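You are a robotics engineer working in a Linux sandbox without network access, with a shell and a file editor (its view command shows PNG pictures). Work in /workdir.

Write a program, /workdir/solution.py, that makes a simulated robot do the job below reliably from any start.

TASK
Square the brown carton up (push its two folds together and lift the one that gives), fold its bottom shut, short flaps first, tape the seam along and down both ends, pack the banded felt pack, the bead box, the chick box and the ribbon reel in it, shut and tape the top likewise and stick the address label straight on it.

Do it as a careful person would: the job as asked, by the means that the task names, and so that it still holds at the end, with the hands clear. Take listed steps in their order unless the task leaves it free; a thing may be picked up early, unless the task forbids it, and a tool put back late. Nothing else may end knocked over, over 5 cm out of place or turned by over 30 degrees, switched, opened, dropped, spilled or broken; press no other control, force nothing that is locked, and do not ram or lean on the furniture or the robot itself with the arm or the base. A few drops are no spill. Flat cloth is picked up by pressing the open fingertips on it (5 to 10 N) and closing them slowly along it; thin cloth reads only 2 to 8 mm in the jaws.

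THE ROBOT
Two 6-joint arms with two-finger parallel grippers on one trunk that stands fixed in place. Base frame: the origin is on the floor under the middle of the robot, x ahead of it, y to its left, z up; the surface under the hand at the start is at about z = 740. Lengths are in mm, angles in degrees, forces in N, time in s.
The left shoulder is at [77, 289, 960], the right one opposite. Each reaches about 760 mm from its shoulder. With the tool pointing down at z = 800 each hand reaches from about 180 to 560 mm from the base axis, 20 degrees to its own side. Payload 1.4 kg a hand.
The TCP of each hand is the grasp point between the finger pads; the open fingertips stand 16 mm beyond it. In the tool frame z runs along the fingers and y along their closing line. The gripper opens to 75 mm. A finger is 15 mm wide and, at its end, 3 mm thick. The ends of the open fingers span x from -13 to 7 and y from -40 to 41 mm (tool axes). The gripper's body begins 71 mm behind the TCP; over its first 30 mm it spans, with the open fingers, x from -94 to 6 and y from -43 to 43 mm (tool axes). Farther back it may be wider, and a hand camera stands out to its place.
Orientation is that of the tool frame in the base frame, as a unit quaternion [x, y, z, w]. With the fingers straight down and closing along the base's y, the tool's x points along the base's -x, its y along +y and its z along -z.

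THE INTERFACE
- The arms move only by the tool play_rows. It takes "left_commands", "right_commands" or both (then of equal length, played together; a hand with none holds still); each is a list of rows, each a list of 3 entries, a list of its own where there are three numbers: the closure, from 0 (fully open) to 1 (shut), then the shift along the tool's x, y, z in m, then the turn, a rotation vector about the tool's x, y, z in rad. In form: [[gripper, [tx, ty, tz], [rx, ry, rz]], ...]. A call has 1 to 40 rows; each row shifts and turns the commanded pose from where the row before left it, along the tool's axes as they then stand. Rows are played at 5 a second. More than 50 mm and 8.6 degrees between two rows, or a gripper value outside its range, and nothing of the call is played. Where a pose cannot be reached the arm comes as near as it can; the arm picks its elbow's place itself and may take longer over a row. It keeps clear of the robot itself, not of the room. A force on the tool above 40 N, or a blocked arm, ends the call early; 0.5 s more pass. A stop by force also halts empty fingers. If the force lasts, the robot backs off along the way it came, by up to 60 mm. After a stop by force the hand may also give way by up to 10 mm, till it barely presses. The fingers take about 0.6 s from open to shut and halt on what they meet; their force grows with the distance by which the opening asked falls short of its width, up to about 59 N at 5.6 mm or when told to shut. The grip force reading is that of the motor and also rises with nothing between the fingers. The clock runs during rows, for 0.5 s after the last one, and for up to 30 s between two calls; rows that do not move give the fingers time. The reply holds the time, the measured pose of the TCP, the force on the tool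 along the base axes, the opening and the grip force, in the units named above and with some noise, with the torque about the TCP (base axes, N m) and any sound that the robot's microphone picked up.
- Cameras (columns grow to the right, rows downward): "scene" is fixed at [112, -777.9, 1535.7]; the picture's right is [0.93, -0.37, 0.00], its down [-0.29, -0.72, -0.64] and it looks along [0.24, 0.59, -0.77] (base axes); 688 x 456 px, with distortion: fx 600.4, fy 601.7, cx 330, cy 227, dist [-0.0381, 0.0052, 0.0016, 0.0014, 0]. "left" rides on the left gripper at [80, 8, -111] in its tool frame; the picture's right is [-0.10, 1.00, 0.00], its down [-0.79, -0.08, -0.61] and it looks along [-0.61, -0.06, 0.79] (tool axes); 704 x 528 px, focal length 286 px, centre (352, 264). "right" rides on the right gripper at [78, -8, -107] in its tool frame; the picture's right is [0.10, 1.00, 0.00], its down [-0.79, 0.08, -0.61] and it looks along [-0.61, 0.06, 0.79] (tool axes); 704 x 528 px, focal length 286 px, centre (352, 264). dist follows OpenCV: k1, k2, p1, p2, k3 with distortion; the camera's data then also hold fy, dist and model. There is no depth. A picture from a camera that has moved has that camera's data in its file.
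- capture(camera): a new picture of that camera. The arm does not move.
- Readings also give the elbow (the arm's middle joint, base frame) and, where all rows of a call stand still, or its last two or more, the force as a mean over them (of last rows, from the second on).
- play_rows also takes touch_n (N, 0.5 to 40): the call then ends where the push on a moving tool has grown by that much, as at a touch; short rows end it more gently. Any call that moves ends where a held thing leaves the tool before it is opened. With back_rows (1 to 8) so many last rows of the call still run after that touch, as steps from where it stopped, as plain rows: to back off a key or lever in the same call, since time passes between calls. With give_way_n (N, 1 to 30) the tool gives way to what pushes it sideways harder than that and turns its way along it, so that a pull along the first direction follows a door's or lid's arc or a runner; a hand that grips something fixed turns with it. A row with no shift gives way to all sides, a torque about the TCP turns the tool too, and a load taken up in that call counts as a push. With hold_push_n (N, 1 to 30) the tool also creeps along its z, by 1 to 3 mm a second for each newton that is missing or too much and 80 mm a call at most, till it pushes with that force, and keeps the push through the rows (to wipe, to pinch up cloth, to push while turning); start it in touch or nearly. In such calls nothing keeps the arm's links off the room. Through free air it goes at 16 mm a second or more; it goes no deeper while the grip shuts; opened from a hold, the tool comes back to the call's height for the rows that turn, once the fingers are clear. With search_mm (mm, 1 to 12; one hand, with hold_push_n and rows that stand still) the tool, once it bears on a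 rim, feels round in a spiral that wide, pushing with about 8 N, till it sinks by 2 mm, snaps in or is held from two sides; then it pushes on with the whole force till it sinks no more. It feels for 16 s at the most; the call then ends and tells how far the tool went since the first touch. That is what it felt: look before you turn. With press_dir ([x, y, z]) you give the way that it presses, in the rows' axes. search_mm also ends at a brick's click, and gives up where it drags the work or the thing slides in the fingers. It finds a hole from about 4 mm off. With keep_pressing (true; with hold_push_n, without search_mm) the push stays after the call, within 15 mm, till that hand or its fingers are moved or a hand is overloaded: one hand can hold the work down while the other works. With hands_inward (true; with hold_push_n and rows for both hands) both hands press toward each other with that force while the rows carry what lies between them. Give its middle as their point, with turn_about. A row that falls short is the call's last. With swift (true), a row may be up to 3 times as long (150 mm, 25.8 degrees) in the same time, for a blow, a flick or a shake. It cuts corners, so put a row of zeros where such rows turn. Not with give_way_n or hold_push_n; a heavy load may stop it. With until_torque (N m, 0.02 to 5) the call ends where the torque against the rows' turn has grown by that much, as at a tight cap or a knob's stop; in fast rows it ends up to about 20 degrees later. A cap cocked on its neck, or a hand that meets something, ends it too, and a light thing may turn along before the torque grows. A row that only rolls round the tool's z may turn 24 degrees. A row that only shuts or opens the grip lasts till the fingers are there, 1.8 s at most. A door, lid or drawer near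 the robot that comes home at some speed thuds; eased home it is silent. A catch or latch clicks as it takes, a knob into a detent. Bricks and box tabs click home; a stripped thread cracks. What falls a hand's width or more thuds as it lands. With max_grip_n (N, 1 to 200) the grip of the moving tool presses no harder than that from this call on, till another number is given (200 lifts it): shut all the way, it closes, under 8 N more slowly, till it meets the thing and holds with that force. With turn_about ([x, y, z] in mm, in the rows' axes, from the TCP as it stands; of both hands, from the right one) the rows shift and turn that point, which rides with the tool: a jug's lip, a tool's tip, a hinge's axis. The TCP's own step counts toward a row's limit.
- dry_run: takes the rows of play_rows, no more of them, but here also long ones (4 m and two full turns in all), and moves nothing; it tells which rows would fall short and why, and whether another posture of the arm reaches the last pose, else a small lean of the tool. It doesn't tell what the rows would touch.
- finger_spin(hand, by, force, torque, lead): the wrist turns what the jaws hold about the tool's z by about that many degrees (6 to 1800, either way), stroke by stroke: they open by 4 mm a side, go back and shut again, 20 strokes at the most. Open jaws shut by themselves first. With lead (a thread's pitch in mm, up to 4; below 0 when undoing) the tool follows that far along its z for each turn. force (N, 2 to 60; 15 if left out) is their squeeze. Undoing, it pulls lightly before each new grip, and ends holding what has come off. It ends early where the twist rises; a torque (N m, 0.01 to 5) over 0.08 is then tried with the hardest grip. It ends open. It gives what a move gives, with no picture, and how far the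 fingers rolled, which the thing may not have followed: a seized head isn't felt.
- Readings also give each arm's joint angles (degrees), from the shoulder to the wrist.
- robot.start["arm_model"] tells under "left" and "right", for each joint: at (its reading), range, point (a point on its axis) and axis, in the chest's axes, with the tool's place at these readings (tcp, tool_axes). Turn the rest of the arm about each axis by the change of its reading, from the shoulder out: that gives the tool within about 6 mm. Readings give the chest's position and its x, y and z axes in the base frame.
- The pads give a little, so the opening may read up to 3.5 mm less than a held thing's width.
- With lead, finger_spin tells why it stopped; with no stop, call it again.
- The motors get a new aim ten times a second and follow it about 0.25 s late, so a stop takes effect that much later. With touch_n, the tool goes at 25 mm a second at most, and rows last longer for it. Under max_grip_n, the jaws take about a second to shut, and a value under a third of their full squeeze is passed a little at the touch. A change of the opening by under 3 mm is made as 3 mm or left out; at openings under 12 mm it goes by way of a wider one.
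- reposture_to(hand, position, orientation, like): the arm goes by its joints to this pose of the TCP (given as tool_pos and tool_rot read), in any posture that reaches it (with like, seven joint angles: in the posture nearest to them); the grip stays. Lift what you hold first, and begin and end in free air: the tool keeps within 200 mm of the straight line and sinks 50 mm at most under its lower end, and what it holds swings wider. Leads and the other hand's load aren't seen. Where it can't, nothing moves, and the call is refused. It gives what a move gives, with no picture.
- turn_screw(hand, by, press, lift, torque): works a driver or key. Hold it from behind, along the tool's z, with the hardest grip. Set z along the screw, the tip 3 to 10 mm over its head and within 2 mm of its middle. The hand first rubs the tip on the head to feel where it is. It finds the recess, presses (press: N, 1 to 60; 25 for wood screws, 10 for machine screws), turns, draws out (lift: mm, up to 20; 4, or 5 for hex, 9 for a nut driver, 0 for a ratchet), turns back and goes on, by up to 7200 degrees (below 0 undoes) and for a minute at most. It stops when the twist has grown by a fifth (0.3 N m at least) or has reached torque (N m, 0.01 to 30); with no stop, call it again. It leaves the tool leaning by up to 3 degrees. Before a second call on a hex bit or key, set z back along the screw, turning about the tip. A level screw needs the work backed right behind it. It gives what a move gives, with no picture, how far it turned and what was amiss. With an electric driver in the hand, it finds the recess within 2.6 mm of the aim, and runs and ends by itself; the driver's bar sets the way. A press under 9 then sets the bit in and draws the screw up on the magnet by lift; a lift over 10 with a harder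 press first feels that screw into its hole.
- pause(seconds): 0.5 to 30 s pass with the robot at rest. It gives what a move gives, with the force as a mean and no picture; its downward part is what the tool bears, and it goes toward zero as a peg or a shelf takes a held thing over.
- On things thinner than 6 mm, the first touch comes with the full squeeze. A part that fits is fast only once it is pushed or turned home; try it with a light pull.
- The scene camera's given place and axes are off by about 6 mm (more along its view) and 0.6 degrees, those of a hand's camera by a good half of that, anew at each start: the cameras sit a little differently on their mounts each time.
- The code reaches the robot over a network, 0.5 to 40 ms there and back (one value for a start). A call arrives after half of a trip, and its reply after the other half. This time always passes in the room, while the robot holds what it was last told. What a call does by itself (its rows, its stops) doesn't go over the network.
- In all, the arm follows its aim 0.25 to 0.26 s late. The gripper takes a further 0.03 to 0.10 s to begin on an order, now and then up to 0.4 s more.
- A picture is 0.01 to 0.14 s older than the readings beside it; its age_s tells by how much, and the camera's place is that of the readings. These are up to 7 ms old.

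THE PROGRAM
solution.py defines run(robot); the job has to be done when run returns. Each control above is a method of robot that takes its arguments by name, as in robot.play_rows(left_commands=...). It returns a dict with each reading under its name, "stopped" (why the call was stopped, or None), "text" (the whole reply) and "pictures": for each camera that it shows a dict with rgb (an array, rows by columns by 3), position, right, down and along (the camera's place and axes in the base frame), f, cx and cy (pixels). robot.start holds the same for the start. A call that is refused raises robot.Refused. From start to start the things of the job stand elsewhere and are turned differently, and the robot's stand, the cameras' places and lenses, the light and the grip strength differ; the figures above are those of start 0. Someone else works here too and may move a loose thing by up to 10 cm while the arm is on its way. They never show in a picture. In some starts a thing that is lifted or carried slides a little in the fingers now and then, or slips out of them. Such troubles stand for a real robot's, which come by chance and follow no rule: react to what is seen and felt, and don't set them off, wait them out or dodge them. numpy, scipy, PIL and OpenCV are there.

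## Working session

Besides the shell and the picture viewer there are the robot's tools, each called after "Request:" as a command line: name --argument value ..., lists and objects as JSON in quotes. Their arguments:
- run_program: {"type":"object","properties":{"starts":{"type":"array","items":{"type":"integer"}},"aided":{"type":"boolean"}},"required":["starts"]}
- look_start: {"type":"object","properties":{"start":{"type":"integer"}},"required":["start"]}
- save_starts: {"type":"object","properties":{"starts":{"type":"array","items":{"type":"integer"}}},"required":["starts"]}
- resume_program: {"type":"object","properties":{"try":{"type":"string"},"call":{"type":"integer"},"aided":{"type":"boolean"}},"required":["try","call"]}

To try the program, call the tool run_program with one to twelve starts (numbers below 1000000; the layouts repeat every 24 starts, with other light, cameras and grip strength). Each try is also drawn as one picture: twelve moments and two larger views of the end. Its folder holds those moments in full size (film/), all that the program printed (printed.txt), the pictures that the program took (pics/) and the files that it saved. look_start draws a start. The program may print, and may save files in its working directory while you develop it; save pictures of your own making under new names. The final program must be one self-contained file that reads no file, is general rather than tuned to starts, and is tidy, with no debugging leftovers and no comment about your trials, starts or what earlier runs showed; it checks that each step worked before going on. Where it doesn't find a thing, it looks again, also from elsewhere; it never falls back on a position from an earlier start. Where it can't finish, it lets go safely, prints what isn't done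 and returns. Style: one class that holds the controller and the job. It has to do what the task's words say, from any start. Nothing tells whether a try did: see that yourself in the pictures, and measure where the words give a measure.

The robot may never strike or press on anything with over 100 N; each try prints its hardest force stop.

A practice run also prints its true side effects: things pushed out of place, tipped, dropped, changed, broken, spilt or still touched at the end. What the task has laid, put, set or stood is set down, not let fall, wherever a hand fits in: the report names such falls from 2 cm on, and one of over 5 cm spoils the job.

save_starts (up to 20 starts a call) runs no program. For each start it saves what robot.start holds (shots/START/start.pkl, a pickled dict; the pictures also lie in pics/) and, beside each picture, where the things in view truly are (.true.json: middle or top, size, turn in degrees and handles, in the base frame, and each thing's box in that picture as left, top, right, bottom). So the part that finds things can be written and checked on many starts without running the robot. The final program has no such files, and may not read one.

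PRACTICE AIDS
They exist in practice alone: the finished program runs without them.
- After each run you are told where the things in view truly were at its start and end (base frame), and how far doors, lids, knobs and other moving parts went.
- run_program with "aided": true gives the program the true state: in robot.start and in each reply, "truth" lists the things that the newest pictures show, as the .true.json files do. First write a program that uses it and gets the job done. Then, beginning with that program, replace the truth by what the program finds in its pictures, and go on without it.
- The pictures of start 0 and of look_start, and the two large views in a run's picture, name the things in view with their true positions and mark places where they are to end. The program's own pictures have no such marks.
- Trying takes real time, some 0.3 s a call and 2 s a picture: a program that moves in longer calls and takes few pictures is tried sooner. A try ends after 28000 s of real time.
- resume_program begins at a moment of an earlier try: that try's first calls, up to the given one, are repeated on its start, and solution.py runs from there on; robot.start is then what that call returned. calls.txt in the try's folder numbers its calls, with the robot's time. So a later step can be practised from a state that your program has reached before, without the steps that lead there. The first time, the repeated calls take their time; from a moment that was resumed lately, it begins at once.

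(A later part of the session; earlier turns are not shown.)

```bash
cd /workdir; cat runs/055_*/solution.py; cat > solution.py <<'E'
import sys; sys.path.insert(0,'/workdir')
from x3 import *
@guarded
def run(robot):
    g=Dev(robot,CAL1,at=(55,42)); g.true_things(); explain(g); mock=robot is None
    box=upright(*g.show())
    R={h:g.pose(h)[1] for h in SIDE}; P={}
    for h in SIDE:
        out=crease(box,h)[1]; s=np.sign(R[h][:,1]@out); P[h]=TIP+Y*s*16.5
        p=g.pose(h,None,P[h])[0]-crease(box,h)[0]; print(h,f2(R[h][:,2]),f1([p@out,p@Z,p@np.cross(Z,out)]))
    def go(d,r,f):
        w={}
        for h in SIDE:
            p,n=on_flap(box,h,d,r); w[h]=[g.loaded(h,g.solve(h,p,R[h],P[h]),-f*n,P[h])+g.sag[h]]
        g.play(w,mm=6); print(d,*[f1(g.push(h,P[h])) for h in SIDE],end=''); g.show()
    for d in(118,124,130,136,142,148): go(d,60,4.5)
    g.call('pause',seconds=20)
    for d in(120,100,80,60): go(d,60,0)
    g.call('pause',seconds=10); g.show()
E
./fk.sh
```

```text
import sys; sys.path.insert(0,'/workdir')
from x3 import *
@guarded
def run(robot):
    g=Dev(robot,CAL1,at=(53,32)); g.true_things(); explain(g); mock=robot is None
    box=upright(*g.show())
    ok=fold(g,box,SHORT,[(-12,58,0,45),(-12,58,0,0),(0,58,0,0),(12,58,2,0),(28,58,4,0),(45,58,4.5,0),(65,58,4.5,0),(85,58,4.5,0),(100,58,4.5,0),(115,58,4.5,0),(80,58,0,0),(45,58,0,20)],{'far':0,'near':0},mock)
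    box=upright(*g.show('s0'))
    if ok: fold(g,box,LONG,[(-12,58,0,45),(-12,58,0,0),(0,58,0,0),(5,58,2,0),(12,56,4,0),(25,54,6,0),(42,52,7,0),(20,54,0,20)],{'left':57,'right':57},mock)
    g.show('s1')
 42  81.4 BOX [400 -76 864] az115  bbf:-5 fbf:-1 ftf:2 lbf:121 rbf:119 rw:88
left [0.36 0.08 -0.93] [-42.8 -26.2 1.1]
right [0.16 0.47 -0.87] [-42.9 -22.2 2.2]
118 [-0.1 -0.1 0.2] [-0.2 -0.2 0.9] 43  82.1 BOX [400 -76 864] az115  bbf:-5 fbf:-1 ftf:2 lbf:121 rbf:119 rw:88
124 [-0.1 -0.1 0.2] [-0.2 -0.2 0.9] 44  83.0 BOX [400 -76 864] az115  bbf:-5 fbf:-1 ftf:2 lbf:121 rbf:119 rw:88
130 [-0.1 -0.1 0.1] [-0.2 -0.2 0.9] 45  83.9 BOX [400 -76 864] az115  bbf:-5 fbf:-1 ftf:2 lbf:121 rbf:119 rw:88
136 [-0.1 -0.1 0.1] [-0.2 -0.2 0.9] 46  84.8 BOX [400 -76 864] az115  bbf:-5 fbf:-1 ftf:2 lbf:121 rbf:119 rw:88
142 [-0.1 -0.1 0.1] [-0.2 -0.2 0.9] 47  85.7 BOX [400 -76 864] az115  bbf:-5 fbf:-1 ftf:2 lbf:121 rbf:119 rw:88
148 [-0.1 -0.1 0.1] [-0.2 -0.2 0.9] 48  86.6 BOX [400 -76 864] az115  bbf:-5 fbf:-1 ftf:2 lbf:121 rbf:119 rw:88
120 [-0.1 -0.1 0.2] [-0.2 -0.3 0.9] 50  89.3 BOX [400 -76 864] az115  bbf:-5 fbf:-1 ftf:2 lbf:121 rbf:119 rw:88
100 [-0.1 -0.1 0.2] [-0.2 -0.3 0.9] 51  90.6 BOX [400 -76 864] az115  bbf:-5 fbf:-1 ftf:2 lbf:121 rbf:119 rw:88
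80 [-0.1 -0.1 0.2] [-0.2 -0.3 0.8] 52  91.9 BOX [400 -76 864] az115  bbf:-5 fbf:-1 ftf:2 lbf:121 rbf:119 rw:88
60 [-0.1 -0.1 0.2] [-0.2 -0.3 0.8] 53  93.2 BOX [400 -76 864] az115  bbf:-5 fbf:-1 ftf:2 lbf:121 rbf:119 rw:88
 54  93.2 BOX [400 -76 864] az115  bbf:-5 fbf:-1 ftf:2 lbf:121 rbf:119 rw:88
```

Request:
resume_program --try "055_start1" --call 42 --aided true

```text
start 1: the program ran to its end; ended at 124 s after 12 calls; force stops 0; side effects: none; picture: runs/057_start1/film.png
truly, at the start (base frame, mm): brown carton middle [433.0, -105.0, 742.0], turned -90.0 degrees; banded felt pack middle [288.0, 242.0, 753.0], turned 80.0 degrees; brown carton inside top [391.0, -105.0, 818.0], turned -90.0 degrees; bead box middle [372.0, 131.0, 754.0], turned 160.0 degrees; chick box middle [629.0, 25.0, 757.0], turned 136.0 degrees; ribbon reel middle [415.0, 279.0, 752.0], turned 103.0 degrees; address label middle [588.0, 155.0, 815.0], turned -90.0 degrees; brown carton left bottom flap middle [351.0, -70.0, 748.0], turned to 0.0 degrees (shut 90.0, open 0.0); brown carton front bottom flap middle [347.0, -105.0, 742.0], turned to 0.0 degrees (shut 90.0, open 0.0); brown carton left wall middle [433.0, -70.0, 748.0], turned to 2.0 degrees (shut 90.0, open 0.0); brown carton back bottom flap middle [347.0, -255.0, 751.0], turned to 0.0 degrees (shut 90.0, open 0.0); brown carton back wall middle [433.0, -255.0, 751.0], turned to 178.0 degrees (shut 90.0, open 0.0); brown carton right bottom flap middle [351.0, -290.0, 744.0], turned to -0.0 degrees (shut 90.0, open 0.0); brown carton left top flap middle [515.0, -70.0, 748.0], turned to 0.0 degrees (shut 90.0, open 0.0); brown carton front top flap middle [519.0, -105.0, 742.0], turned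 to 0.0 degrees (shut 90.0, open 0.0); brown carton right wall middle [433.0, -290.0, 744.0], turned to 2.0 degrees (shut 90.0, open 0.0)
truly, at the end (base frame, mm): brown carton middle [330.0, -106.0, 864.0], turned -65.0 degrees; banded felt pack middle [288.0, 242.0, 753.0], turned 80.0 degrees; brown carton inside top [400.0, -73.0, 906.0], turned -65.0 degrees; chick box middle [629.0, 25.0, 757.0], turned 136.0 degrees; ribbon reel middle [415.0, 279.0, 752.0], turned 103.0 degrees; brown carton left bottom flap middle [368.0, -10.0, 912.0], turned to 84.5 degrees (shut 90.0, open 0.0); brown carton right bottom flap middle [434.0, -142.0, 914.0], turned to 80.7 degrees (shut 90.0, open 0.0); brown carton front bottom flap middle [330.0, -106.0, 950.0], turned to 0.2 degrees (shut 90.0, open 0.0); brown carton back bottom flap middle [475.0, -45.0, 950.0], turned to -4.8 degrees (shut 90.0, open 0.0); brown carton left wall middle [354.0, 25.0, 864.0], turned to 87.4 degrees (shut 90.0, open 0.0); brown carton right wall middle [449.0, -177.0, 864.0], turned to 87.4 degrees (shut 90.0, open 0.0); brown carton back wall middle [472.0, -46.0, 864.0], turned to 92.6 degrees (shut 90.0, open 0.0); brown carton left top flap middle [354.0, 25.0, 782.0], turned to -0.0 degrees (shut 90.0, open 0.0); brown carton right top flap middle [449.0, -177.0, 782.0], turned to -0.0 degrees (shut 90.0, open 0.0); brown carton front top flap middle [331.0, -105.0, 778.0], turned to 1.3 degrees (shut 90.0, open 0.0); brown carton back top flap middle [472.0, -46.0, 778.0], turned to 0.6 degrees (shut 90.0, open 0.0)
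truly, parts that move: brown carton left bottom flap turns from 90 (shut) to 0 (open) degrees: 0 at the start, 0 to 139.2 on the way, 84.5 at the end; brown carton front bottom flap turns from 90 (shut) to 0 (open) degrees: 0 at the start, -1.4 to 0.2 on the way, 0.2 at the end; brown carton left wall turns from 90 (shut) to 0 (open) degrees: 2 at the start, 2 to 87.4 on the way, 87.4 at the end; brown carton back bottom flap turns from 90 (shut) to 0 (open) degrees: 0 at the start, -4.9 to 0 on the way, -4.8 at the end; brown carton back wall turns from 90 (shut) to 0 (open) degrees: 178 at the start, 92.5 to 178 on the way, 92.6 at the end; brown carton right bottom flap turns from 90 (shut) to 0 (open) degrees: -0 at the start, -0 to 133.5 on the way, 80.7 at the end; brown carton left top flap turns from 90 (shut) to 0 (open) degrees: 0 at the start, 0 to 0 on the way, -0 at the end; brown carton front top flap turns from 90 (shut) to 0 (open) degrees: 0 at the start, 0 to 1.7 on the way, 1.3 at the end
```

```bash
cd /workdir; cat $(./last.sh)/log.txt
```

```text
 42  81.4 BOX [400 -76 864] az115  bbf:-5 fbf:-1 ftf:2 lbf:121 rbf:119 rw:88
left [0.36 0.08 -0.93] [-42.8 -26.1 1.2]
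right [0.16 0.47 -0.87] [-42.8 -22.5 2.4]
118 [-0.7 0.9 -3.4] [0.1 -0.7 -3.2] 43  82.1 BOX [400 -76 864] az115  bbf:-5 fbf:-1 ftf:2 lbf:127 rbf:128 rw:88
124 [-0.8 1.2 -2.9] [0.8 -0.3 -4.5] 44  83.0 BOX [400 -76 864] az115  bbf:-5 fbf:-1 ftf:2 lbf:134 rbf:129 rw:88
130 [-0.9 1.6 -3.4] [1.2 -0.3 -5.0] 45  84.0 BOX [400 -76 864] az115  bbf:-5 fbf:-1 ftf:2 lbf:137 rbf:132 rw:88
136 [-0.8 1.9 -4.6] [1.8 -0.6 -6.1] 46  84.9 BOX [400 -76 864] az115  bbf:-5 fbf:-1 ftf:2 lbf:137 rbf:133 rw:88
142 [-0.9 2.4 -5.3] [2.5 -0.8 -7.0] 47  85.8 BOX [400 -76 864] az115  bbf:-5 fbf:-1 ftf:2 lbf:138 rbf:133 rw:88
148 [-0.7 2.8 -5.9] [3.0 -1.5 -7.6] 48  86.7 BOX [400 -76 864] az115  bbf:-5 ftf:2 lbf:139 rbf:133 rw:88
120 [0.2 0.0 -1.2] [-0.3 -0.6 -0.2] 50 109.9 BOX [401 -76 864] az115  bbf:-5 ftf:1 lbf:116 rbf:120 rw:87
100 [-0.1 0.1 -0.1] [-0.2 -0.7 0.1] 51 111.2 BOX [401 -76 864] az115  bbf:-5 ftf:1 lbf:98 rbf:101 rw:87
80 [-0.2 0.1 1.0] [-0.0 -0.9 0.9] 52 112.5 BOX [401 -76 864] az115  bbf:-5 ftf:1 lbf:85 rbf:84 rw:87
60 [-0.3 0.2 2.1] [0.2 -0.7 0.7] 53 113.8 BOX [401 -76 864] az115  bbf:-5 ftf:1 lbf:84 rbf:81 rw:87
 54 124.3 BOX [401 -76 864] az115  bbf:-5 ftf:1 lbf:84 rbf:81 rw:87
```

```bash
cd /workdir
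python3 - <<'E'
import re
s=open('src/30_control.py').read()
old=s[s.index("        for first in range(0, len(steps) - 1, 40):"):s.index("    def jaws(")]
new='''        first = 0
        while first < len(steps) - 1:
            commands, ends = {}, {}
            for hand, way in knots.items():
                q = np.vstack([self.aim[hand], blend(way, steps[first + 1:first + 41] * (len(way) - 1) / count)])
                commands[hand + "_commands"], ends[hand] = self.rows(hand, q), q[-1]
            reading = self.call("play_rows", **commands, **manner)
            if not reading["stopped"] and not any("out of reach" in key for key in reading):
                self.aim.update(ends)
                first += 40
                continue
            self.aim.update({hand: self.angles(hand) for hand in ways})
            if "left the tool" not in (reading["stopped"] or "") or any(self.holding[hand] for hand in ways):
                return False
            first += int(re.search(r"row (\\d+)", reading["stopped"]).group(1)) - 1
        return True

    def rows(self, hand, q):
        """Rows of play_rows that lead through these joint angles; steps that are too long are split."""
        position, axes = forward(hand, q)[:2]
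        back = np.swapaxes(axes[:-1], 1, 2)
        shifts = apply(back, np.diff(position, axis=0)) / 1000
        turns = Rotation.from_matrix(back @ axes[1:]).as_rotvec()
        closure = float(1 - self.opening[hand] / STROKE)
        return [[closure, s.tolist(), t.tolist()] for s, t in zip(shifts, turns)]

'''
s=s.replace(old,new).replace('''        self.load = {''','''        self.holding = {hand: False for hand in SIDE}
        self.load = {''')
open('src/30_control.py','w').write(s)
s=open('src/10_geometry.py').read().replace('import cv2\n','import re\n\nimport cv2\n'); open('src/10_geometry.py','w').write(s)
E
cat >> x3.py <<'E'
def press(g,box,names,steps,others,mock=False,fine=True,watch=30,w=0,along={}):
    "steps: (deg, r, force)"
    K={h:[press_knot(*on_flap(box,names[h],d,r,along.get(h,0)),f,g.surroundings()+open_carton(box,{**others,**{n:max(d,0) for n in names.values()}})) for d,r,f in steps] for h in names}
    t=time.time(); W=g.plan_both('fold',{h:dict(knots=K[h],point=TIP,opening=w,touching=True) for h in SIDE})
    W={h:W[h] for h in SIDE if h in W}; rep(g,W); print('plan %.1f s'%(time.time()-t))
    g.arrive(W,g.surroundings()+open_carton(box,{**{n:0 for n in FLAPS},**others})); n=len(steps)
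    for ks in ([[k] for k in range(1,n)] if fine else [list(range(1,n))]):
        g.follow(W,ks); k=ks[-1]; print(steps[k][0],errs(g,W,k),end=''); c,B=g.show()
        if not mock and (np.linalg.norm(c-box[0])>watch or abs(B[:,0]@box[1][:,1])>.25): return None
    return W
E
cat > solution.py <<'E'
import sys; sys.path.insert(0,'/workdir')
from x3 import *
@guarded
def run(robot):
    g=Dev(robot,CAL1,at=(57,54)); g.true_things(); explain(g); mock=robot is None
    box=upright(*g.show())
    W=press(g,box,LONG,[(-22,58,0),(-6,58,0),(5,58,3),(15,58,6),(25,58,7),(40,56,7),(55,55,7),(70,54,7),(82,52,7),(90,50,8)],{'left':84,'right':81},mock)
    if W:
        g.call('pause',seconds=15); g.show('held')
        W={h:dict(w,aims=w['q']) for h,w in W.items()}; g.follow(W,[8,7,6,5,4]); g.show('free')
E
./fk.sh
```

```text
Traceback (most recent call last):
  File "/workdir/dev.py", line 93, in run
    try: f(robot)
         ~^^^^^^^
  File "/workdir/solution.py", line 5, in run
    g=Dev(robot,CAL1,at=(57,54)); g.true_things(); explain(g); mock=robot is None
  File "/workdir/dev.py", line 34, in __init__
    if isinstance(at,tuple): st=load_state(*at); robot=Mock(st['reading'])
                                ~~~~~~~~~~^^^^^
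  File "/workdir/dev.py", line 14, in load_state
    return pickle.load(open(glob.glob('/workdir/runs/%03d_*/state/%d.pk'%(run,call))[0],'rb'))
                            ~~~~~~~~~~~~~~~~~~~~~~~~~~~~~~~~~~~~~~~~~~~~~~~~~~~~~~~~^^^
IndexError: list index out of range
```

```bash
cd /workdir; python3 - <<'E'
s=open('dev.py').read()
s=s.replace("        return r\n    def play(","        if name!='play_rows': s.save()\n        return r\n    def play(")
open('dev.py','w').write(s)
E
sed -i 's/at=(57,54)/at=(57,53)/' solution.py; ./fk.sh
```

```text
 53 113.8 BOX [401 -76 864] az115  bbf:-5 ftf:1 lbf:84 rbf:81 rw:87
   left cost 10.5 margin 26 z [0.11 -0.78 -0.62] [0.11 -0.78 -0.62] x [-0.99 -0.15 0.01] [-0.58 0.45 -0.68] steps [0 0 0 15 15 15 15 0 0]
   right cost 1.7 margin 21 z [0.80 0.42 -0.42] [0.80 0.42 -0.42] x [-0.38 -0.19 -0.91] [-0.38 -0.19 -0.91] steps [0 0 0 0 0 0 0 0 0]
plan 1.3 s
-6 [1 0 -0][-0.0 -0.0 0.0] [0 -0 -0][-0.5 -0.2 0.3] 56 120.9 BOX [401 -76 864] az115  bbf:-5 ftf:1 lbf:84 rbf:81 rw:87
5 [-16 -7 -0][-0.0 -0.0 0.0] [6 3 10][-0.5 -0.2 0.3] 57 122.2 BOX [401 -76 864] az115  bbf:-5 ftf:1 lbf:84 rbf:81 rw:87
15 [-33 -12 -7][-0.0 -0.0 0.0] [9 3 12][-0.5 -0.2 0.3] 58 123.5 BOX [401 -76 864] az115  bbf:-5 ftf:1 lbf:84 rbf:81 rw:87
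25 [-39 -9 -15][-0.0 -0.0 0.0] [5 1 2][-0.5 -0.2 0.3] 59 125.0 BOX [401 -76 864] az115  bbf:-5 ftf:1 lbf:84 rbf:81 rw:87
40 [-37 -3 -26][-0.0 -0.0 0.0] [-3 -5 -15][-0.5 -0.2 0.3] 60 126.5 BOX [401 -76 864] az115  bbf:-5 ftf:1 lbf:84 rbf:81 rw:87
55 [-33 4 -34][-0.0 -0.0 0.0] [-12 -10 -30][-0.5 -0.2 0.4] 61 128.0 BOX [401 -76 864] az115  bbf:-5 ftf:1 lbf:84 rbf:81 rw:87
70 [-28 12 -40][-0.0 -0.0 0.0] [-22 -15 -43][-0.5 -0.2 0.4] 62 129.5 BOX [401 -76 864] az115  bbf:-5 ftf:1 lbf:84 rbf:81 rw:87
82 [-20 17 -42][-0.0 0.0 0.1] [-29 -19 -51][-0.4 -0.2 0.5] 63 130.6 BOX [401 -76 864] az115  bbf:-5 ftf:1 lbf:84 rbf:81 rw:87
90 [-16 23 -48][-0.0 0.0 0.1] [-38 -25 -63][-0.4 -0.2 0.5] 64 131.7 BOX [401 -76 864] az115  bbf:-5 ftf:1 lbf:84 rbf:81 rw:87
 66 131.7 BOX [401 -76 864] az115  bbf:-5 ftf:1 lbf:84 rbf:81 rw:87
 68 137.6 BOX [401 -76 864] az115  bbf:-5 ftf:1 lbf:84 rbf:81 rw:87
```

Request:
resume_program --try "057_start1" --call 53 --aided true

```text
start 1: the program ran to its end; ended at 156 s after 15 calls; force stops 0; side effects: post carton back bottom is still touched; post carton front bottom is still touched; picture: runs/058_start1/film.png
truly, at the start (base frame, mm): brown carton middle [433.0, -105.0, 742.0], turned -90.0 degrees; banded felt pack middle [288.0, 242.0, 753.0], turned 80.0 degrees; brown carton inside top [391.0, -105.0, 818.0], turned -90.0 degrees; bead box middle [372.0, 131.0, 754.0], turned 160.0 degrees; chick box middle [629.0, 25.0, 757.0], turned 136.0 degrees; ribbon reel middle [415.0, 279.0, 752.0], turned 103.0 degrees; address label middle [588.0, 155.0, 815.0], turned -90.0 degrees; brown carton left bottom flap middle [351.0, -70.0, 748.0], turned to 0.0 degrees (shut 90.0, open 0.0); brown carton front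 bottom flap middle [347.0, -105.0, 742.0], turned to 0.0 degrees (shut 90.0, open 0.0); brown carton left wall middle [433.0, -70.0, 748.0], turned to 2.0 degrees (shut 90.0, open 0.0); brown carton back bottom flap middle [347.0, -255.0, 751.0], turned to 0.0 degrees (shut 90.0, open 0.0); brown carton back wall middle [433.0, -255.0, 751.0], turned to 178.0 degrees (shut 90.0, open 0.0); brown carton right bottom flap middle [351.0, -290.0, 744.0], turned to -0.0 degrees (shut 90.0, open 0.0); brown carton left top flap middle [515.0, -70.0, 748.0], turned to 0.0 degrees (shut 90.0, open 0.0); brown carton front top flap middle [519.0, -105.0, 742.0], turned to 0.0 degrees (shut 90.0, open 0.0); brown carton right wall middle [433.0, -290.0, 744.0], turned to 2.0 degrees (shut 90.0, open 0.0)
truly, at the end (base frame, mm): brown carton middle [339.0, -107.0, 864.0], turned -63.0 degrees; banded felt pack middle [288.0, 242.0, 753.0], turned 80.0 degrees; brown carton inside top [408.0, -72.0, 906.0], turned -63.0 degrees; bead box middle [372.0, 131.0, 754.0], turned 160.0 degrees; chick box middle [629.0, 25.0, 757.0], turned 136.0 degrees; ribbon reel middle [415.0, 279.0, 752.0], turned 103.0 degrees; address label middle [588.0, 155.0, 815.0], turned -90.0 degrees; brown carton front bottom flap middle [346.0, -104.0, 950.0], turned to 10.8 degrees (shut 90.0, open 0.0); brown carton back bottom flap middle [466.0, -43.0, 948.0], turned to 18.7 degrees (shut 90.0, open 0.0); brown carton left bottom flap middle [375.0, -6.0, 912.0], turned to 84.1 degrees (shut 90.0, open 0.0); brown carton back wall middle [476.0, -38.0, 863.0], turned to 90.0 degrees (shut 90.0, open 0.0); brown carton right bottom flap middle [441.0, -138.0, 914.0], turned to 81.0 degrees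 (shut 90.0, open 0.0); brown carton left wall middle [358.0, 28.0, 864.0], turned to 90.0 degrees (shut 90.0, open 0.0); brown carton right wall middle [458.0, -172.0, 864.0], turned to 90.0 degrees (shut 90.0, open 0.0); brown carton front top flap middle [339.0, -107.0, 778.0], turned to -0.3 degrees (shut 90.0, open 0.0); brown carton back top flap middle [471.0, -40.0, 777.0], turned to 8.6 degrees (shut 90.0, open 0.0)
truly, parts that move: brown carton left bottom flap turns from 90 (shut) to 0 (open) degrees: 0 at the start, 0 to 139.2 on the way, 84.1 at the end; brown carton front bottom flap turns from 90 (shut) to 0 (open) degrees: 0 at the start, -1.4 to 23 on the way, 10.8 at the end; brown carton left wall turns from 90 (shut) to 0 (open) degrees: 2 at the start, 2 to 90 on the way, 90 at the end; brown carton back bottom flap turns from 90 (shut) to 0 (open) degrees: 0 at the start, -4.9 to 26.9 on the way, 18.7 at the end; brown carton back wall turns from 90 (shut) to 0 (open) degrees: 178 at the start, 89.5 to 178 on the way, 90 at the end; brown carton right bottom flap turns from 90 (shut) to 0 (open) degrees: -0 at the start, -0 to 133.5 on the way, 81 at the end; brown carton left top flap turns from 90 (shut) to 0 (open) degrees: 0 at the start, 0 to 0.1 on the way, 0.1 at the end; brown carton front top flap turns from 90 (shut) to 0 (open) degrees: 0 at the start, -12.3 to 1.7 on the way, -0.3 at the end
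```

```bash
cd /workdir; cat $(./last.sh)/log.txt
```

```text
 53 113.8 BOX [401 -76 864] az115  bbf:-5 ftf:1 lbf:84 rbf:81 rw:87
   left cost 10.5 margin 26 z [0.11 -0.78 -0.62] [0.11 -0.78 -0.62] x [-0.99 -0.15 0.01] [-0.58 0.45 -0.68] steps [0 0 0 15 15 15 15 0 0]
   right cost 1.7 margin 21 z [0.80 0.42 -0.42] [0.80 0.42 -0.42] x [-0.38 -0.19 -0.91] [-0.38 -0.19 -0.91] steps [0 0 0 0 0 0 0 0 0]
plan 1.1 s
-6 [1 2 -6][0.3 -0.2 0.5] [-4 -2 -3][2.7 1.7 -1.6] 56 123.1 BOX [401 -76 864] az115  bbf:-5 ftf:1 lbf:84 rbf:81 rw:87
5 [-3 0 -6][-1.7 -1.2 0.3] [-4 0 1][7.3 4.2 -3.6] 57 124.4 BOX [397 -77 864] az115  bbf:1 fbf:5 ftf:1 lbf:85 rbf:81 rw:88
15 [-4 1 -7][-4.2 -2.5 -1.0] [-6 -0 -3][10.4 5.6 -4.9] 58 125.7 BOX [398 -78 864] az115  bbf:11 fbf:13 ftf:1 lbf:84 rbf:81 rw:89
25 [4 5 -13][-6.4 -2.2 -1.1] [-11 -1 -7][12.8 7.0 -7.5] 59 127.2 BOX [398 -78 864] az115  bbf:13 fbf:22 ftf:1 lbf:84 rbf:81 rw:89
40 [22 12 -5][-7.1 -4.1 -4.1] [-21 -5 -23][14.1 7.4 -9.3] 60 128.8 BOX [405 -74 864] az115  bbf:14 btf:6 fbf:23 ftf:-1 lbf:84 rbf:81 rw:89
55 [29 13 2][-6.4 -4.2 -6.2] [-33 -14 -41][15.2 7.9 -11.5] 61 130.3 BOX [410 -73 864] az114  bbf:25 btf:7 fbf:8 ftf:-3 lbf:85 rbf:82 rw:90
70 [47 18 7][-7.0 -4.0 -6.9] [-29 -12 -32][16.5 9.0 -15.4] 62 131.8 BOX [420 -69 862] az114  bbf:26 btf:15 fbf:8 ftf:-11 lbf:85 rbf:82 rw:90
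82 [57 20 12][-6.8 -4.2 -7.4] [-25 -11 -23][19.2 10.6 -19.2] 63 132.9 BOX [425 -66 861] az114  bbf:27 btf:19 fbf:8 ftf:-12 lbf:85 rbf:83 rw:90
90 [62 21 12][-6.5 -3.5 -7.8] [-24 -11 -20][21.2 11.7 -23.1] 64 134.0 BOX [426 -65 861] az114  bbf:27 btf:19 fbf:8 ftf:-12 lbf:85 rbf:83 rw:90
 66 149.5 BOX [426 -65 861] az113  bbf:27 btf:19 fbf:8 ftf:-12 lbf:85 rbf:83 rw:90
 68 155.7 BOX [408 -72 864] az117  bbf:19 btf:9 fbf:11 lbf:84 rbf:81 rw:90
```

```bash
cd /workdir; cat > solution.py <<'E'
import sys; sys.path.insert(0,'/workdir')
from x3 import *
@guarded
def run(robot):
    g=Dev(robot,CAL1,at=(57,48)); g.true_things(); explain(g); mock=robot is None
    box=upright(*g.show())
    R={h:g.pose(h)[1] for h in SIDE}; P={}
    for h in SIDE:
        out=crease(box,h)[1]; s=np.sign(R[h][:,1]@out); P[h]=TIP+Y*s*16.5
        R[h]=frame(-Z+.1*out,R[h][:,0])
    def go(d,r,f):
        w={}
        for h in SIDE:
            p,n=on_flap(box,h,d,r); w[h]=[g.loaded(h,g.solve(h,p,R[h],P[h]),-f*n,P[h])+g.sag[h]]
        g.play(w,mm=6); print(d,*[f1(g.push(h,P[h])) for h in SIDE],'gap %.0f'%g.arms_gap('left',g.angles('left'),g.angles('right')),end=''); g.show()
    R={h:g.pose(h)[1] for h in SIDE}
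    for f,n in((5,2),(5,4),(10,1),(16,1)):
        go(145,60,f)
        for i in range(n): g.call('pause',seconds=30)
        go(110,60,0); go(65,60,0); go(110,60,2); go(135,60,4)
E
./fk.sh 5
```

```text
145 [-0.1 0.1 -0.3] [-0.2 -0.0 0.9] gap 127 71 125.9 BOX [400 -76 864] az115  bbf:-5 ftf:2 lbf:139 rbf:133 rw:88
110 [-0.1 -0.1 0.2] [-0.2 -0.3 0.9] gap 28 73 131.6 BOX [400 -76 864] az115  bbf:-5 ftf:2 lbf:139 rbf:133 rw:88
65 [-0.1 -0.1 0.2] [-0.2 -0.3 0.8] gap 35 74 133.7 BOX [400 -76 864] az115  bbf:-5 ftf:2 lbf:139 rbf:133 rw:88
110 [-0.1 -0.1 0.2] [-0.2 -0.3 0.9] gap 38 75 136.2 BOX [400 -76 864] az115  bbf:-5 ftf:2 lbf:139 rbf:133 rw:88
135 [-0.1 -0.1 0.1] [-0.2 -0.2 0.9] gap 63 76 138.3 BOX [400 -76 864] az115  bbf:-5 ftf:2 lbf:139 rbf:133 rw:88
```

Request:
resume_program --try "057_start1" --call 48 --aided true

```text
start 1: the program ran to its end; ended at 383 s after 28 calls; force stops 0; side effects: post carton left bottom is still touched; post carton right bottom is still touched; post carton front bottom is still touched; picture: runs/059_start1/film.png
truly, at the start (base frame, mm): brown carton middle [433.0, -105.0, 742.0], turned -90.0 degrees; banded felt pack middle [288.0, 242.0, 753.0], turned 80.0 degrees; brown carton inside top [391.0, -105.0, 818.0], turned -90.0 degrees; bead box middle [372.0, 131.0, 754.0], turned 160.0 degrees; chick box middle [629.0, 25.0, 757.0], turned 136.0 degrees; ribbon reel middle [415.0, 279.0, 752.0], turned 103.0 degrees; address label middle [588.0, 155.0, 815.0], turned -90.0 degrees; brown carton left bottom flap middle [351.0, -70.0, 748.0], turned to 0.0 degrees (shut 90.0, open 0.0); brown carton front bottom flap middle [347.0, -105.0, 742.0], turned to 0.0 degrees (shut 90.0, open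 0.0); brown carton left wall middle [433.0, -70.0, 748.0], turned to 2.0 degrees (shut 90.0, open 0.0); brown carton back bottom flap middle [347.0, -255.0, 751.0], turned to 0.0 degrees (shut 90.0, open 0.0); brown carton back wall middle [433.0, -255.0, 751.0], turned to 178.0 degrees (shut 90.0, open 0.0); brown carton right bottom flap middle [351.0, -290.0, 744.0], turned to -0.0 degrees (shut 90.0, open 0.0); brown carton left top flap middle [515.0, -70.0, 748.0], turned to 0.0 degrees (shut 90.0, open 0.0); brown carton front top flap middle [519.0, -105.0, 742.0], turned to 0.0 degrees (shut 90.0, open 0.0); brown carton right wall middle [433.0, -290.0, 744.0], turned to 2.0 degrees (shut 90.0, open 0.0)
truly, at the end (base frame, mm): brown carton middle [334.0, -102.0, 864.0], turned -67.0 degrees; banded felt pack middle [288.0, 242.0, 753.0], turned 80.0 degrees; chick box middle [629.0, 25.0, 757.0], turned 136.0 degrees; address label middle [588.0, 155.0, 815.0], turned -90.0 degrees; brown carton left bottom flap middle [370.0, 7.0, 877.0], turned to 145.6 degrees (shut 90.0, open 0.0); brown carton right bottom flap middle [438.0, -151.0, 884.0], turned to 129.1 degrees (shut 90.0, open 0.0); brown carton right wall middle [449.0, -179.0, 864.0], turned to 87.3 degrees (shut 90.0, open 0.0); brown carton front bottom flap middle [334.0, -102.0, 950.0], turned to 1.4 degrees (shut 90.0, open 0.0); brown carton left top flap middle [363.0, 28.0, 782.0], turned to -0.0 degrees (shut 90.0, open 0.0); brown carton back bottom flap middle [481.0, -48.0, 950.0], turned to -4.5 degrees (shut 90.0, open 0.0); brown carton right top flap middle [449.0, -179.0, 781.0], turned to -0.0 degrees (shut 90.0, open 0.0); brown carton front top flap middle [334.0, -102.0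, 778.0], turned to 0.5 degrees (shut 90.0, open 0.0); label feeder middle [614.0, 155.0, 777.0], turned -90.0 degrees; leaflet middle [827.0, -220.0, 873.0], turned -90.0 degrees; red tape gun middle [467.0, -523.0, 769.0], turned 5.0 degrees
truly, parts that move: brown carton left bottom flap turns from 90 (shut) to 0 (open) degrees: 0 at the start, 0 to 164.1 on the way, 145.6 at the end; brown carton front bottom flap turns from 90 (shut) to 0 (open) degrees: 0 at the start, -1.4 to 4.6 on the way, 1.4 at the end; brown carton left wall turns from 90 (shut) to 0 (open) degrees: 2 at the start, 2 to 2 on the way, 2 at the end; brown carton back bottom flap turns from 90 (shut) to 0 (open) degrees: 0 at the start, -4.9 to 0 on the way, -4.5 at the end; brown carton back wall turns from 90 (shut) to 0 (open) degrees: 178 at the start, 92.5 to 178 on the way, 92.7 at the end; brown carton right bottom flap turns from 90 (shut) to 0 (open) degrees: -0 at the start, -0 to 144 on the way, 129.1 at the end; brown carton left top flap turns from 90 (shut) to 0 (open) degrees: 0 at the start, 0 to 0 on the way, -0 at the end; brown carton front top flap turns from 90 (shut) to 0 (open) degrees: 0 at the start, 0 to 1.8 on the way, 0.5 at the end
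```

```bash
cd /workdir; cat $(./last.sh)/log.txt
```

```text
 48  86.7 BOX [400 -76 864] az115  bbf:-5 ftf:2 lbf:139 rbf:133 rw:88
145 [-0.6 3.2 -5.9] [3.1 -1.5 -7.9] gap 67 49  87.4 BOX [401 -77 864] az115  bbf:-5 ftf:2 lbf:140 rbf:133 rw:87
110 [0.2 -0.1 -1.0] [-0.4 -0.4 -0.4] gap 34 52 151.5 BOX [402 -77 864] az115  bbf:-5 btf:1 ftf:1 lbf:107 rbf:110 rw:87
65 [-0.5 0.2 1.4] [-0.4 -1.0 1.3] gap 36 53 153.7 BOX [402 -78 864] az115  bbf:-5 btf:1 ftf:1 lbf:87 rbf:81 rw:87
110 [0.3 -0.0 -1.9] [0.3 0.5 -2.8] gap 39 54 156.2 BOX [402 -78 864] az115  bbf:-5 btf:1 ftf:1 lbf:114 rbf:111 rw:87
135 [-0.6 1.7 -3.6] [1.6 -0.7 -5.3] gap 55 55 158.3 BOX [401 -78 864] az115  bbf:-5 btf:1 ftf:1 lbf:140 rbf:130 rw:87
145 [-0.6 2.9 -5.6] [3.0 -1.7 -7.1] gap 62 56 159.6 BOX [401 -78 864] az115  bbf:-5 btf:1 fbf:1 ftf:1 lbf:142 rbf:132 rw:87
110 [0.1 0.2 -0.4] [-0.3 -0.3 -0.1] gap 36 61 284.7 BOX [402 -78 864] az115  bbf:-5 btf:1 fbf:1 lbf:108 rbf:111 rw:87
65 [-0.3 0.3 1.8] [-0.3 -0.8 1.3] gap 38 62 286.9 BOX [402 -78 864] az115  bbf:-5 btf:1 fbf:1 lbf:88 rbf:81 rw:87
110 [0.4 -0.1 -2.2] [0.3 0.0 -2.7] gap 39 63 289.4 BOX [402 -78 864] az115  bbf:-5 btf:1 fbf:1 lbf:114 rbf:110 rw:87
135 [-0.4 1.4 -3.4] [1.6 -1.0 -4.7] gap 52 64 291.5 BOX [402 -78 864] az115  bbf:-5 btf:1 fbf:1 ftf:1 lbf:141 rbf:130 rw:87
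145 [-1.5 6.2 -7.8] [4.2 -3.7 -9.6] gap 68 65 294.0 BOX [402 -78 864] az115  bbf:-5 btf:1 fbf:4 ftf:1 lbf:155 rbf:142 rw:87
110 [0.2 -0.1 0.3] [-0.3 -0.3 0.2] gap 34 67 328.8 BOX [403 -77 864] az114  bbf:-5 btf:1 fbf:1 lbf:112 rbf:112 rw:87
65 [-0.3 0.2 1.6] [0.0 -0.5 0.7] gap 38 68 330.9 BOX [403 -77 864] az114  bbf:-5 btf:1 fbf:1 lbf:97 rbf:86 rw:87
110 [0.3 0.1 -1.7] [0.0 -0.3 -1.9] gap 40 69 333.4 BOX [403 -77 864] az114  bbf:-5 btf:1 fbf:1 lbf:114 rbf:112 rw:87
135 [-0.4 1.5 -3.1] [1.6 -0.9 -4.9] gap 51 70 335.5 BOX [404 -77 864] az114  bbf:-5 btf:1 fbf:1 lbf:143 rbf:130 rw:87
145 [-3.2 10.1 -10.9] [6.1 -7.5 -12.9] gap 68 71 339.8 BOX [404 -79 864] az114  bbf:-5 btf:1 fbf:4 ftf:1 lbf:164 rbf:144 rw:86
110 [0.2 -0.2 0.1] [-0.7 -0.7 1.0] gap 34 73 376.0 BOX [406 -75 864] az113  bbf:-4 btf:2 fbf:1 lbf:112 rbf:112 rw:87
65 [-0.1 0.1 1.4] [-0.5 -1.1 1.7] gap 37 74 378.1 BOX [406 -76 864] az113  bbf:-4 btf:1 fbf:1 lbf:101 rbf:93 rw:87
110 [0.1 0.1 -1.0] [0.0 -0.1 -2.3] gap 36 75 380.8 BOX [406 -76 864] az113  bbf:-4 btf:1 fbf:1 lbf:117 rbf:111 rw:87
135 [-0.1 1.1 -2.9] [1.7 -1.3 -4.9] gap 50 76 382.9 BOX [406 -76 864] az113  bbf:-4 btf:1 fbf:1 lbf:146 rbf:129 rw:87
```

```bash
cd /workdir
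cat > solution.py <<'E'
import sys; sys.path.insert(0,'/workdir')
from x3 import *
@guarded
def run(robot):
    g=Dev(robot,CAL1,at=(59,68)); g.true_things(); explain(g); mock=robot is None
    box=upright(*g.show())
    W=press(g,box,LONG,[(-22,58,0),(-6,58,0),(5,58,2),(15,58,4),(25,58,5),(40,56,5.5),(55,55,6),(70,54,6.5),(82,52,7),(90,50,8)],{'left':90,'right':86},mock)
    if W:
        g.call('pause',seconds=15); g.show('held')
        W={h:dict(w,aims=w['q']) for h,w in W.items()}; g.follow(W,[8,7,6,5,4]); g.show('free')
E
./fk.sh 3
```

```text
90 [-16 23 -49][-0.0 0.0 0.1] [-39 -25 -63][-0.4 -0.2 0.5] 79 348.6 BOX [403 -77 864] az114  bbf:-5 btf:1 fbf:1 lbf:97 rbf:86 rw:87
 81 348.6 BOX [403 -77 864] az114  bbf:-5 btf:1 fbf:1 lbf:97 rbf:86 rw:87
 83 354.5 BOX [403 -77 864] az114  bbf:-5 btf:1 fbf:1 lbf:97 rbf:86 rw:87
```

Request:
resume_program --try "059_start1" --call 68 --aided true

```text
start 1: the program ran to its end; ended at 349 s after 9 calls; force stops 0; side effects: post carton back bottom is still touched; picture: runs/060_start1/film.png
truly, at the start (base frame, mm): brown carton middle [433.0, -105.0, 742.0], turned -90.0 degrees; banded felt pack middle [288.0, 242.0, 753.0], turned 80.0 degrees; brown carton inside top [391.0, -105.0, 818.0], turned -90.0 degrees; bead box middle [372.0, 131.0, 754.0], turned 160.0 degrees; chick box middle [629.0, 25.0, 757.0], turned 136.0 degrees; ribbon reel middle [415.0, 279.0, 752.0], turned 103.0 degrees; address label middle [588.0, 155.0, 815.0], turned -90.0 degrees; brown carton left bottom flap middle [351.0, -70.0, 748.0], turned to 0.0 degrees (shut 90.0, open 0.0); brown carton front bottom flap middle [347.0, -105.0, 742.0], turned to 0.0 degrees (shut 90.0, open 0.0); brown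 carton left wall middle [433.0, -70.0, 748.0], turned to 2.0 degrees (shut 90.0, open 0.0); brown carton back bottom flap middle [347.0, -255.0, 751.0], turned to 0.0 degrees (shut 90.0, open 0.0); brown carton back wall middle [433.0, -255.0, 751.0], turned to 178.0 degrees (shut 90.0, open 0.0); brown carton right bottom flap middle [351.0, -290.0, 744.0], turned to -0.0 degrees (shut 90.0, open 0.0); brown carton left top flap middle [515.0, -70.0, 748.0], turned to 0.0 degrees (shut 90.0, open 0.0); brown carton front top flap middle [519.0, -105.0, 742.0], turned to 0.0 degrees (shut 90.0, open 0.0); brown carton right wall middle [433.0, -290.0, 744.0], turned to 2.0 degrees (shut 90.0, open 0.0)
truly, at the end (base frame, mm): brown carton middle [366.0, -90.0, 864.0], turned -66.0 degrees; banded felt pack middle [288.0, 242.0, 753.0], turned 80.0 degrees; brown carton inside top [436.0, -59.0, 906.0], turned -66.0 degrees; bead box middle [372.0, 131.0, 754.0], turned 160.0 degrees; chick box middle [629.0, 25.0, 757.0], turned 136.0 degrees; ribbon reel middle [415.0, 279.0, 752.0], turned 103.0 degrees; address label middle [588.0, 155.0, 815.0], turned -90.0 degrees; brown carton front bottom flap middle [367.0, -89.0, 950.0], turned to 2.6 degrees (shut 90.0, open 0.0); brown carton left bottom flap middle [406.0, 5.0, 904.0], turned to 96.5 degrees (shut 90.0, open 0.0); brown carton back bottom flap middle [482.0, -46.0, 936.0], turned to 50.5 degrees (shut 90.0, open 0.0); brown carton right bottom flap middle [469.0, -129.0, 909.0], turned to 89.0 degrees (shut 90.0, open 0.0); brown carton back wall middle [509.0, -34.0, 864.0], turned to 92.6 degrees (shut 90.0, open 0.0); brown carton front top flap middle [365.0, -90.0, 778.0], turned to -0.9 degrees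 (shut 90.0, open 0.0); brown carton right wall middle [482.0, -165.0, 864.0], turned to 87.4 degrees (shut 90.0, open 0.0); brown carton left top flap middle [393.0, 40.0, 782.0], turned to -0.0 degrees (shut 90.0, open 0.0); brown carton back top flap middle [508.0, -35.0, 778.0], turned to 1.8 degrees (shut 90.0, open 0.0)
truly, parts that move: brown carton left bottom flap turns from 90 (shut) to 0 (open) degrees: 0 at the start, 0 to 157.2 on the way, 96.5 at the end; brown carton front bottom flap turns from 90 (shut) to 0 (open) degrees: 0 at the start, -0.6 to 15.2 on the way, 2.6 at the end; brown carton left wall turns from 90 (shut) to 0 (open) degrees: 2 at the start, 2 to 2 on the way, 2 at the end; brown carton back bottom flap turns from 90 (shut) to 0 (open) degrees: 0 at the start, -4.9 to 63.7 on the way, 50.5 at the end; brown carton back wall turns from 90 (shut) to 0 (open) degrees: 178 at the start, 92.6 to 178 on the way, 92.6 at the end; brown carton right bottom flap turns from 90 (shut) to 0 (open) degrees: -0 at the start, -0 to 142.5 on the way, 89 at the end; brown carton left top flap turns from 90 (shut) to 0 (open) degrees: 0 at the start, 0 to 0 on the way, -0 at the end; brown carton front top flap turns from 90 (shut) to 0 (open) degrees: 0 at the start, -1 to 1.8 on the way, -0.9 at the end
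```

```bash
cd /workdir; cat $(./last.sh)/log.txt
```

```text
 68 330.9 BOX [403 -77 864] az114  bbf:-5 btf:1 fbf:1 lbf:97 rbf:86 rw:87
   left cost 10.9 margin 24 z [0.11 -0.78 -0.62] [0.11 -0.78 -0.62] x [-0.99 -0.15 0.01] [-0.58 0.45 -0.68] steps [0 0 0 15 15 15 15 0 0]
   right cost 1.7 margin 22 z [0.80 0.42 -0.42] [0.80 0.42 -0.42] x [-0.38 -0.19 -0.91] [-0.38 -0.19 -0.91] steps [0 0 0 0 0 0 0 0 0]
plan 1.2 s
-6 [1 2 -6][0.2 0.1 0.5] [-3 0 -2][1.4 1.1 -1.0] 71 340.8 BOX [403 -77 864] az114  bbf:-5 btf:1 fbf:1 lbf:97 rbf:86 rw:87
5 [1 1 -5][-1.2 -0.9 0.3] [-2 1 -0][3.4 1.6 -1.1] 72 341.9 BOX [401 -78 864] az114  btf:1 fbf:5 lbf:97 rbf:86 rw:87
15 [2 1 -4][-3.1 -1.7 -0.8] [-4 0 -5][4.2 1.9 -0.9] 73 343.0 BOX [404 -78 864] az114  bbf:10 btf:1 fbf:12 lbf:97 rbf:87 rw:88
25 [11 5 -9][-5.4 -1.6 -1.0] [-11 -2 -15][7.3 3.6 -2.7] 74 344.5 BOX [407 -77 864] az115  bbf:14 btf:3 fbf:15 lbf:97 rbf:87 rw:88
40 [15 5 -5][-5.6 -1.8 -2.3] [-23 -9 -36][6.8 3.0 -1.7] 75 346.2 BOX [414 -73 864] az114  bbf:32 btf:4 fbf:7 ftf:-1 lbf:97 rbf:88 rw:88
55 [-2 -1 -8][-2.7 -0.5 -3.3] [-25 -13 -41][6.9 3.2 -3.4] 76 347.7 BOX [420 -72 864] az115  bbf:64 btf:6 fbf:3 ftf:-1 lbf:97 rbf:89 rw:88
70 [-23 3 -27][0.4 0.5 -1.5] [-20 -11 -36][2.4 1.3 -2.3] 77 349.2 BOX [437 -62 864] az114  bbf:50 btf:2 fbf:3 ftf:-1 lbf:96 rbf:89 rw:87
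```

```bash
cd /workdir; cat >> src/20_carton.py <<'E'


def fold_knot(box, name, deg, radius, force, blocks):
    """A knot at which the shut fingertips push a flap from above, where the arm is stiffest."""
    axes = ATTITUDES[ATTITUDES[:, 2, 2] < -cos(55)]
    knot = press_knot(*on_flap(box, name, deg, radius), force, blocks, axes)
    return {**knot, "dislike": 5 * (1 + axes[:, 2, 2])}
E
python3 - <<'E'
s=open('/workdir/src/30_control.py').read()
s+='''
    def track(self, ways, knots, gain=0.8, most=14.0, mm=8.0):
        """Follow planned ways knot by knot, making up for forces that differ from the planned ones."""
        trim = {hand: np.zeros(6) for hand in ways}
        for number in knots:
            self.follow({hand: {"aims": way["aims"] + trim[hand]} for hand, way in ways.items()}, [number], mm)
            for hand, way in ways.items():
                if np.linalg.norm(self.push(hand, TIP)) < most:
                    trim[hand] += gain * (way["q"][number] - self.angles(hand))
            yield number
'''
open('/workdir/src/30_control.py','w').write(s)
s=open('/workdir/x3.py').read()
s=s[:s.index('def press(')]+'''def press(g,box,names,steps,others,mock=False,watch=30,w=0):
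    "steps: (deg, r, force)"
    K={h:[fold_knot(box,names[h],d,r,f,g.surroundings()+open_carton(box,{**others,**{n:max(d,0) for n in names.values()}})) for d,r,f in steps] for h in names}
    t=time.time(); W=g.plan_both('fold',{h:dict(knots=K[h],point=TIP,opening=w,touching=True) for h in SIDE})
    W={h:W[h] for h in SIDE if h in W}; rep(g,W); print('plan %.1f s'%(time.time()-t))
    g.arrive(W,g.surroundings()+open_carton(box,{**{n:0 for n in FLAPS},**others})); n=len(steps)
    for k in g.track(W,range(1,n)):
        print(steps[k][0],errs(g,W,k),end=''); c,B=g.show()
        if not mock and (np.linalg.norm(c-box[0])>watch or abs(B[:,0]@box[1][:,1])>.25): return None
    return W
'''
open('/workdir/x3.py','w').write(s)
E
cat > solution.py <<'E'
import sys; sys.path.insert(0,'/workdir')
from x3 import *
@guarded
def run(robot):
    g=Dev(robot,CAL1,at=(59,68)); g.true_things(); explain(g); mock=robot is None
    box=upright(*g.show())
    W=press(g,box,LONG,[(-22,58,0),(-6,58,0),(5,58,2),(13,59,4),(21,60,5),(30,61,5),(40,61,5),(50,60,5),(62,57,5),(75,54,5.5),(88,50,6)],{'left':90,'right':86},mock)
    if W:
        g.call('pause',seconds=15); g.show('held')
        W={h:dict(w,aims=w['q']) for h,w in W.items()}; g.follow(W,[9,8,7,6,5]); g.show('free')
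E
./fk.sh 20 | head -5
```

```text
 68 330.9 BOX [403 -77 864] az114  bbf:-5 btf:1 fbf:1 lbf:97 rbf:86 rw:87
   left cost 22.5 margin 12 z [0.11 -0.62 -0.78] [0.11 -0.62 -0.78] x [-0.78 -0.54 0.32] [-0.80 0.41 -0.44] steps [15 15 0 0 15 15 15 0 0 0]
   right cost 6.7 margin 24 z [0.39 0.20 -0.90] [0.39 0.20 -0.90] x [0.65 -0.75 0.11] [0.65 -0.75 0.11] steps [0 0 0 0 0 0 0 0 0 0]
plan 0.7 s
-6 [1 0 -0][-0.0 -0.0 0.0] [0 0 -0][-0.2 -0.0 0.3] 71 340.0 BOX [403 -77 864] az114  bbf:-5 btf:1 fbf:1 lbf:97 rbf:86 rw:87
```

Request:
resume_program --try "059_start1" --call 68 --aided true

```text
start 1: the program ran to its end; ended at 375 s after 16 calls; force stops 0; side effects: none; picture: runs/061_start1/film.png
truly, at the start (base frame, mm): brown carton middle [433.0, -105.0, 742.0], turned -90.0 degrees; banded felt pack middle [288.0, 242.0, 753.0], turned 80.0 degrees; brown carton inside top [391.0, -105.0, 818.0], turned -90.0 degrees; bead box middle [372.0, 131.0, 754.0], turned 160.0 degrees; chick box middle [629.0, 25.0, 757.0], turned 136.0 degrees; ribbon reel middle [415.0, 279.0, 752.0], turned 103.0 degrees; address label middle [588.0, 155.0, 815.0], turned -90.0 degrees; brown carton left bottom flap middle [351.0, -70.0, 748.0], turned to 0.0 degrees (shut 90.0, open 0.0); brown carton front bottom flap middle [347.0, -105.0, 742.0], turned to 0.0 degrees (shut 90.0, open 0.0); brown carton left wall middle [433.0, -70.0, 748.0], turned to 2.0 degrees (shut 90.0, open 0.0); brown carton back bottom flap middle [347.0, -255.0, 751.0], turned to 0.0 degrees (shut 90.0, open 0.0); brown carton back wall middle [433.0, -255.0, 751.0], turned to 178.0 degrees (shut 90.0, open 0.0); brown carton right bottom flap middle [351.0, -290.0, 744.0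], turned to -0.0 degrees (shut 90.0, open 0.0); brown carton left top flap middle [515.0, -70.0, 748.0], turned to 0.0 degrees (shut 90.0, open 0.0); brown carton front top flap middle [519.0, -105.0, 742.0], turned to 0.0 degrees (shut 90.0, open 0.0); brown carton right wall middle [433.0, -290.0, 744.0], turned to 2.0 degrees (shut 90.0, open 0.0)
truly, at the end (base frame, mm): brown carton middle [335.0, -107.0, 864.0], turned -65.0 degrees; banded felt pack middle [288.0, 242.0, 753.0], turned 80.0 degrees; chick box middle [629.0, 25.0, 757.0], turned 136.0 degrees; ribbon reel middle [415.0, 279.0, 752.0], turned 103.0 degrees; address label middle [588.0, 155.0, 815.0], turned -90.0 degrees; brown carton front bottom flap middle [360.0, -95.0, 938.0], turned to 46.9 degrees (shut 90.0, open 0.0); brown carton back bottom flap middle [450.0, -59.0, 938.0], turned to 48.3 degrees (shut 90.0, open 0.0); brown carton left bottom flap middle [373.0, -11.0, 904.0], turned to 96.6 degrees (shut 90.0, open 0.0); brown carton right bottom flap middle [438.0, -143.0, 909.0], turned to 88.6 degrees (shut 90.0, open 0.0); brown carton back wall middle [476.0, -47.0, 864.0], turned to 92.4 degrees (shut 90.0, open 0.0); brown carton right wall middle [453.0, -178.0, 864.0], turned to 87.6 degrees (shut 90.0, open 0.0); brown carton front top flap middle [335.0, -107.0, 778.0], turned to 0.1 degrees (shut 90.0, open 0.0); brown carton back top flap middle [475.0, -48.0, 778.0], turned to 1.7 degrees (shut 90.0, open 0.0); brown carton left top flap middle [358.0, 24.0, 782.0], turned to -0.0 degrees (shut 90.0, open 0.0); brown carton right top flap middle [453.0, -178.0, 782.0], turned to -0.0 degrees (shut 90.0, open 0.0); label feeder middle [614.0, 155.0, 777.0], turned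 -90.0 degrees
truly, parts that move: brown carton left bottom flap turns from 90 (shut) to 0 (open) degrees: 0 at the start, 0 to 96.7 on the way, 96.6 at the end; brown carton front bottom flap turns from 90 (shut) to 0 (open) degrees: 0 at the start, 0 to 80.5 on the way, 46.9 at the end; brown carton left wall turns from 90 (shut) to 0 (open) degrees: 2 at the start, 2 to 2 on the way, 2 at the end; brown carton back bottom flap turns from 90 (shut) to 0 (open) degrees: 0 at the start, -4.6 to 82.7 on the way, 48.3 at the end; brown carton back wall turns from 90 (shut) to 0 (open) degrees: 178 at the start, 91.8 to 178 on the way, 92.4 at the end; brown carton right bottom flap turns from 90 (shut) to 0 (open) degrees: -0 at the start, -0 to 89.4 on the way, 88.6 at the end; brown carton left top flap turns from 90 (shut) to 0 (open) degrees: 0 at the start, 0 to 0 on the way, -0 at the end; brown carton front top flap turns from 90 (shut) to 0 (open) degrees: 0 at the start, -1.8 to 1.2 on the way, 0.1 at the end
```

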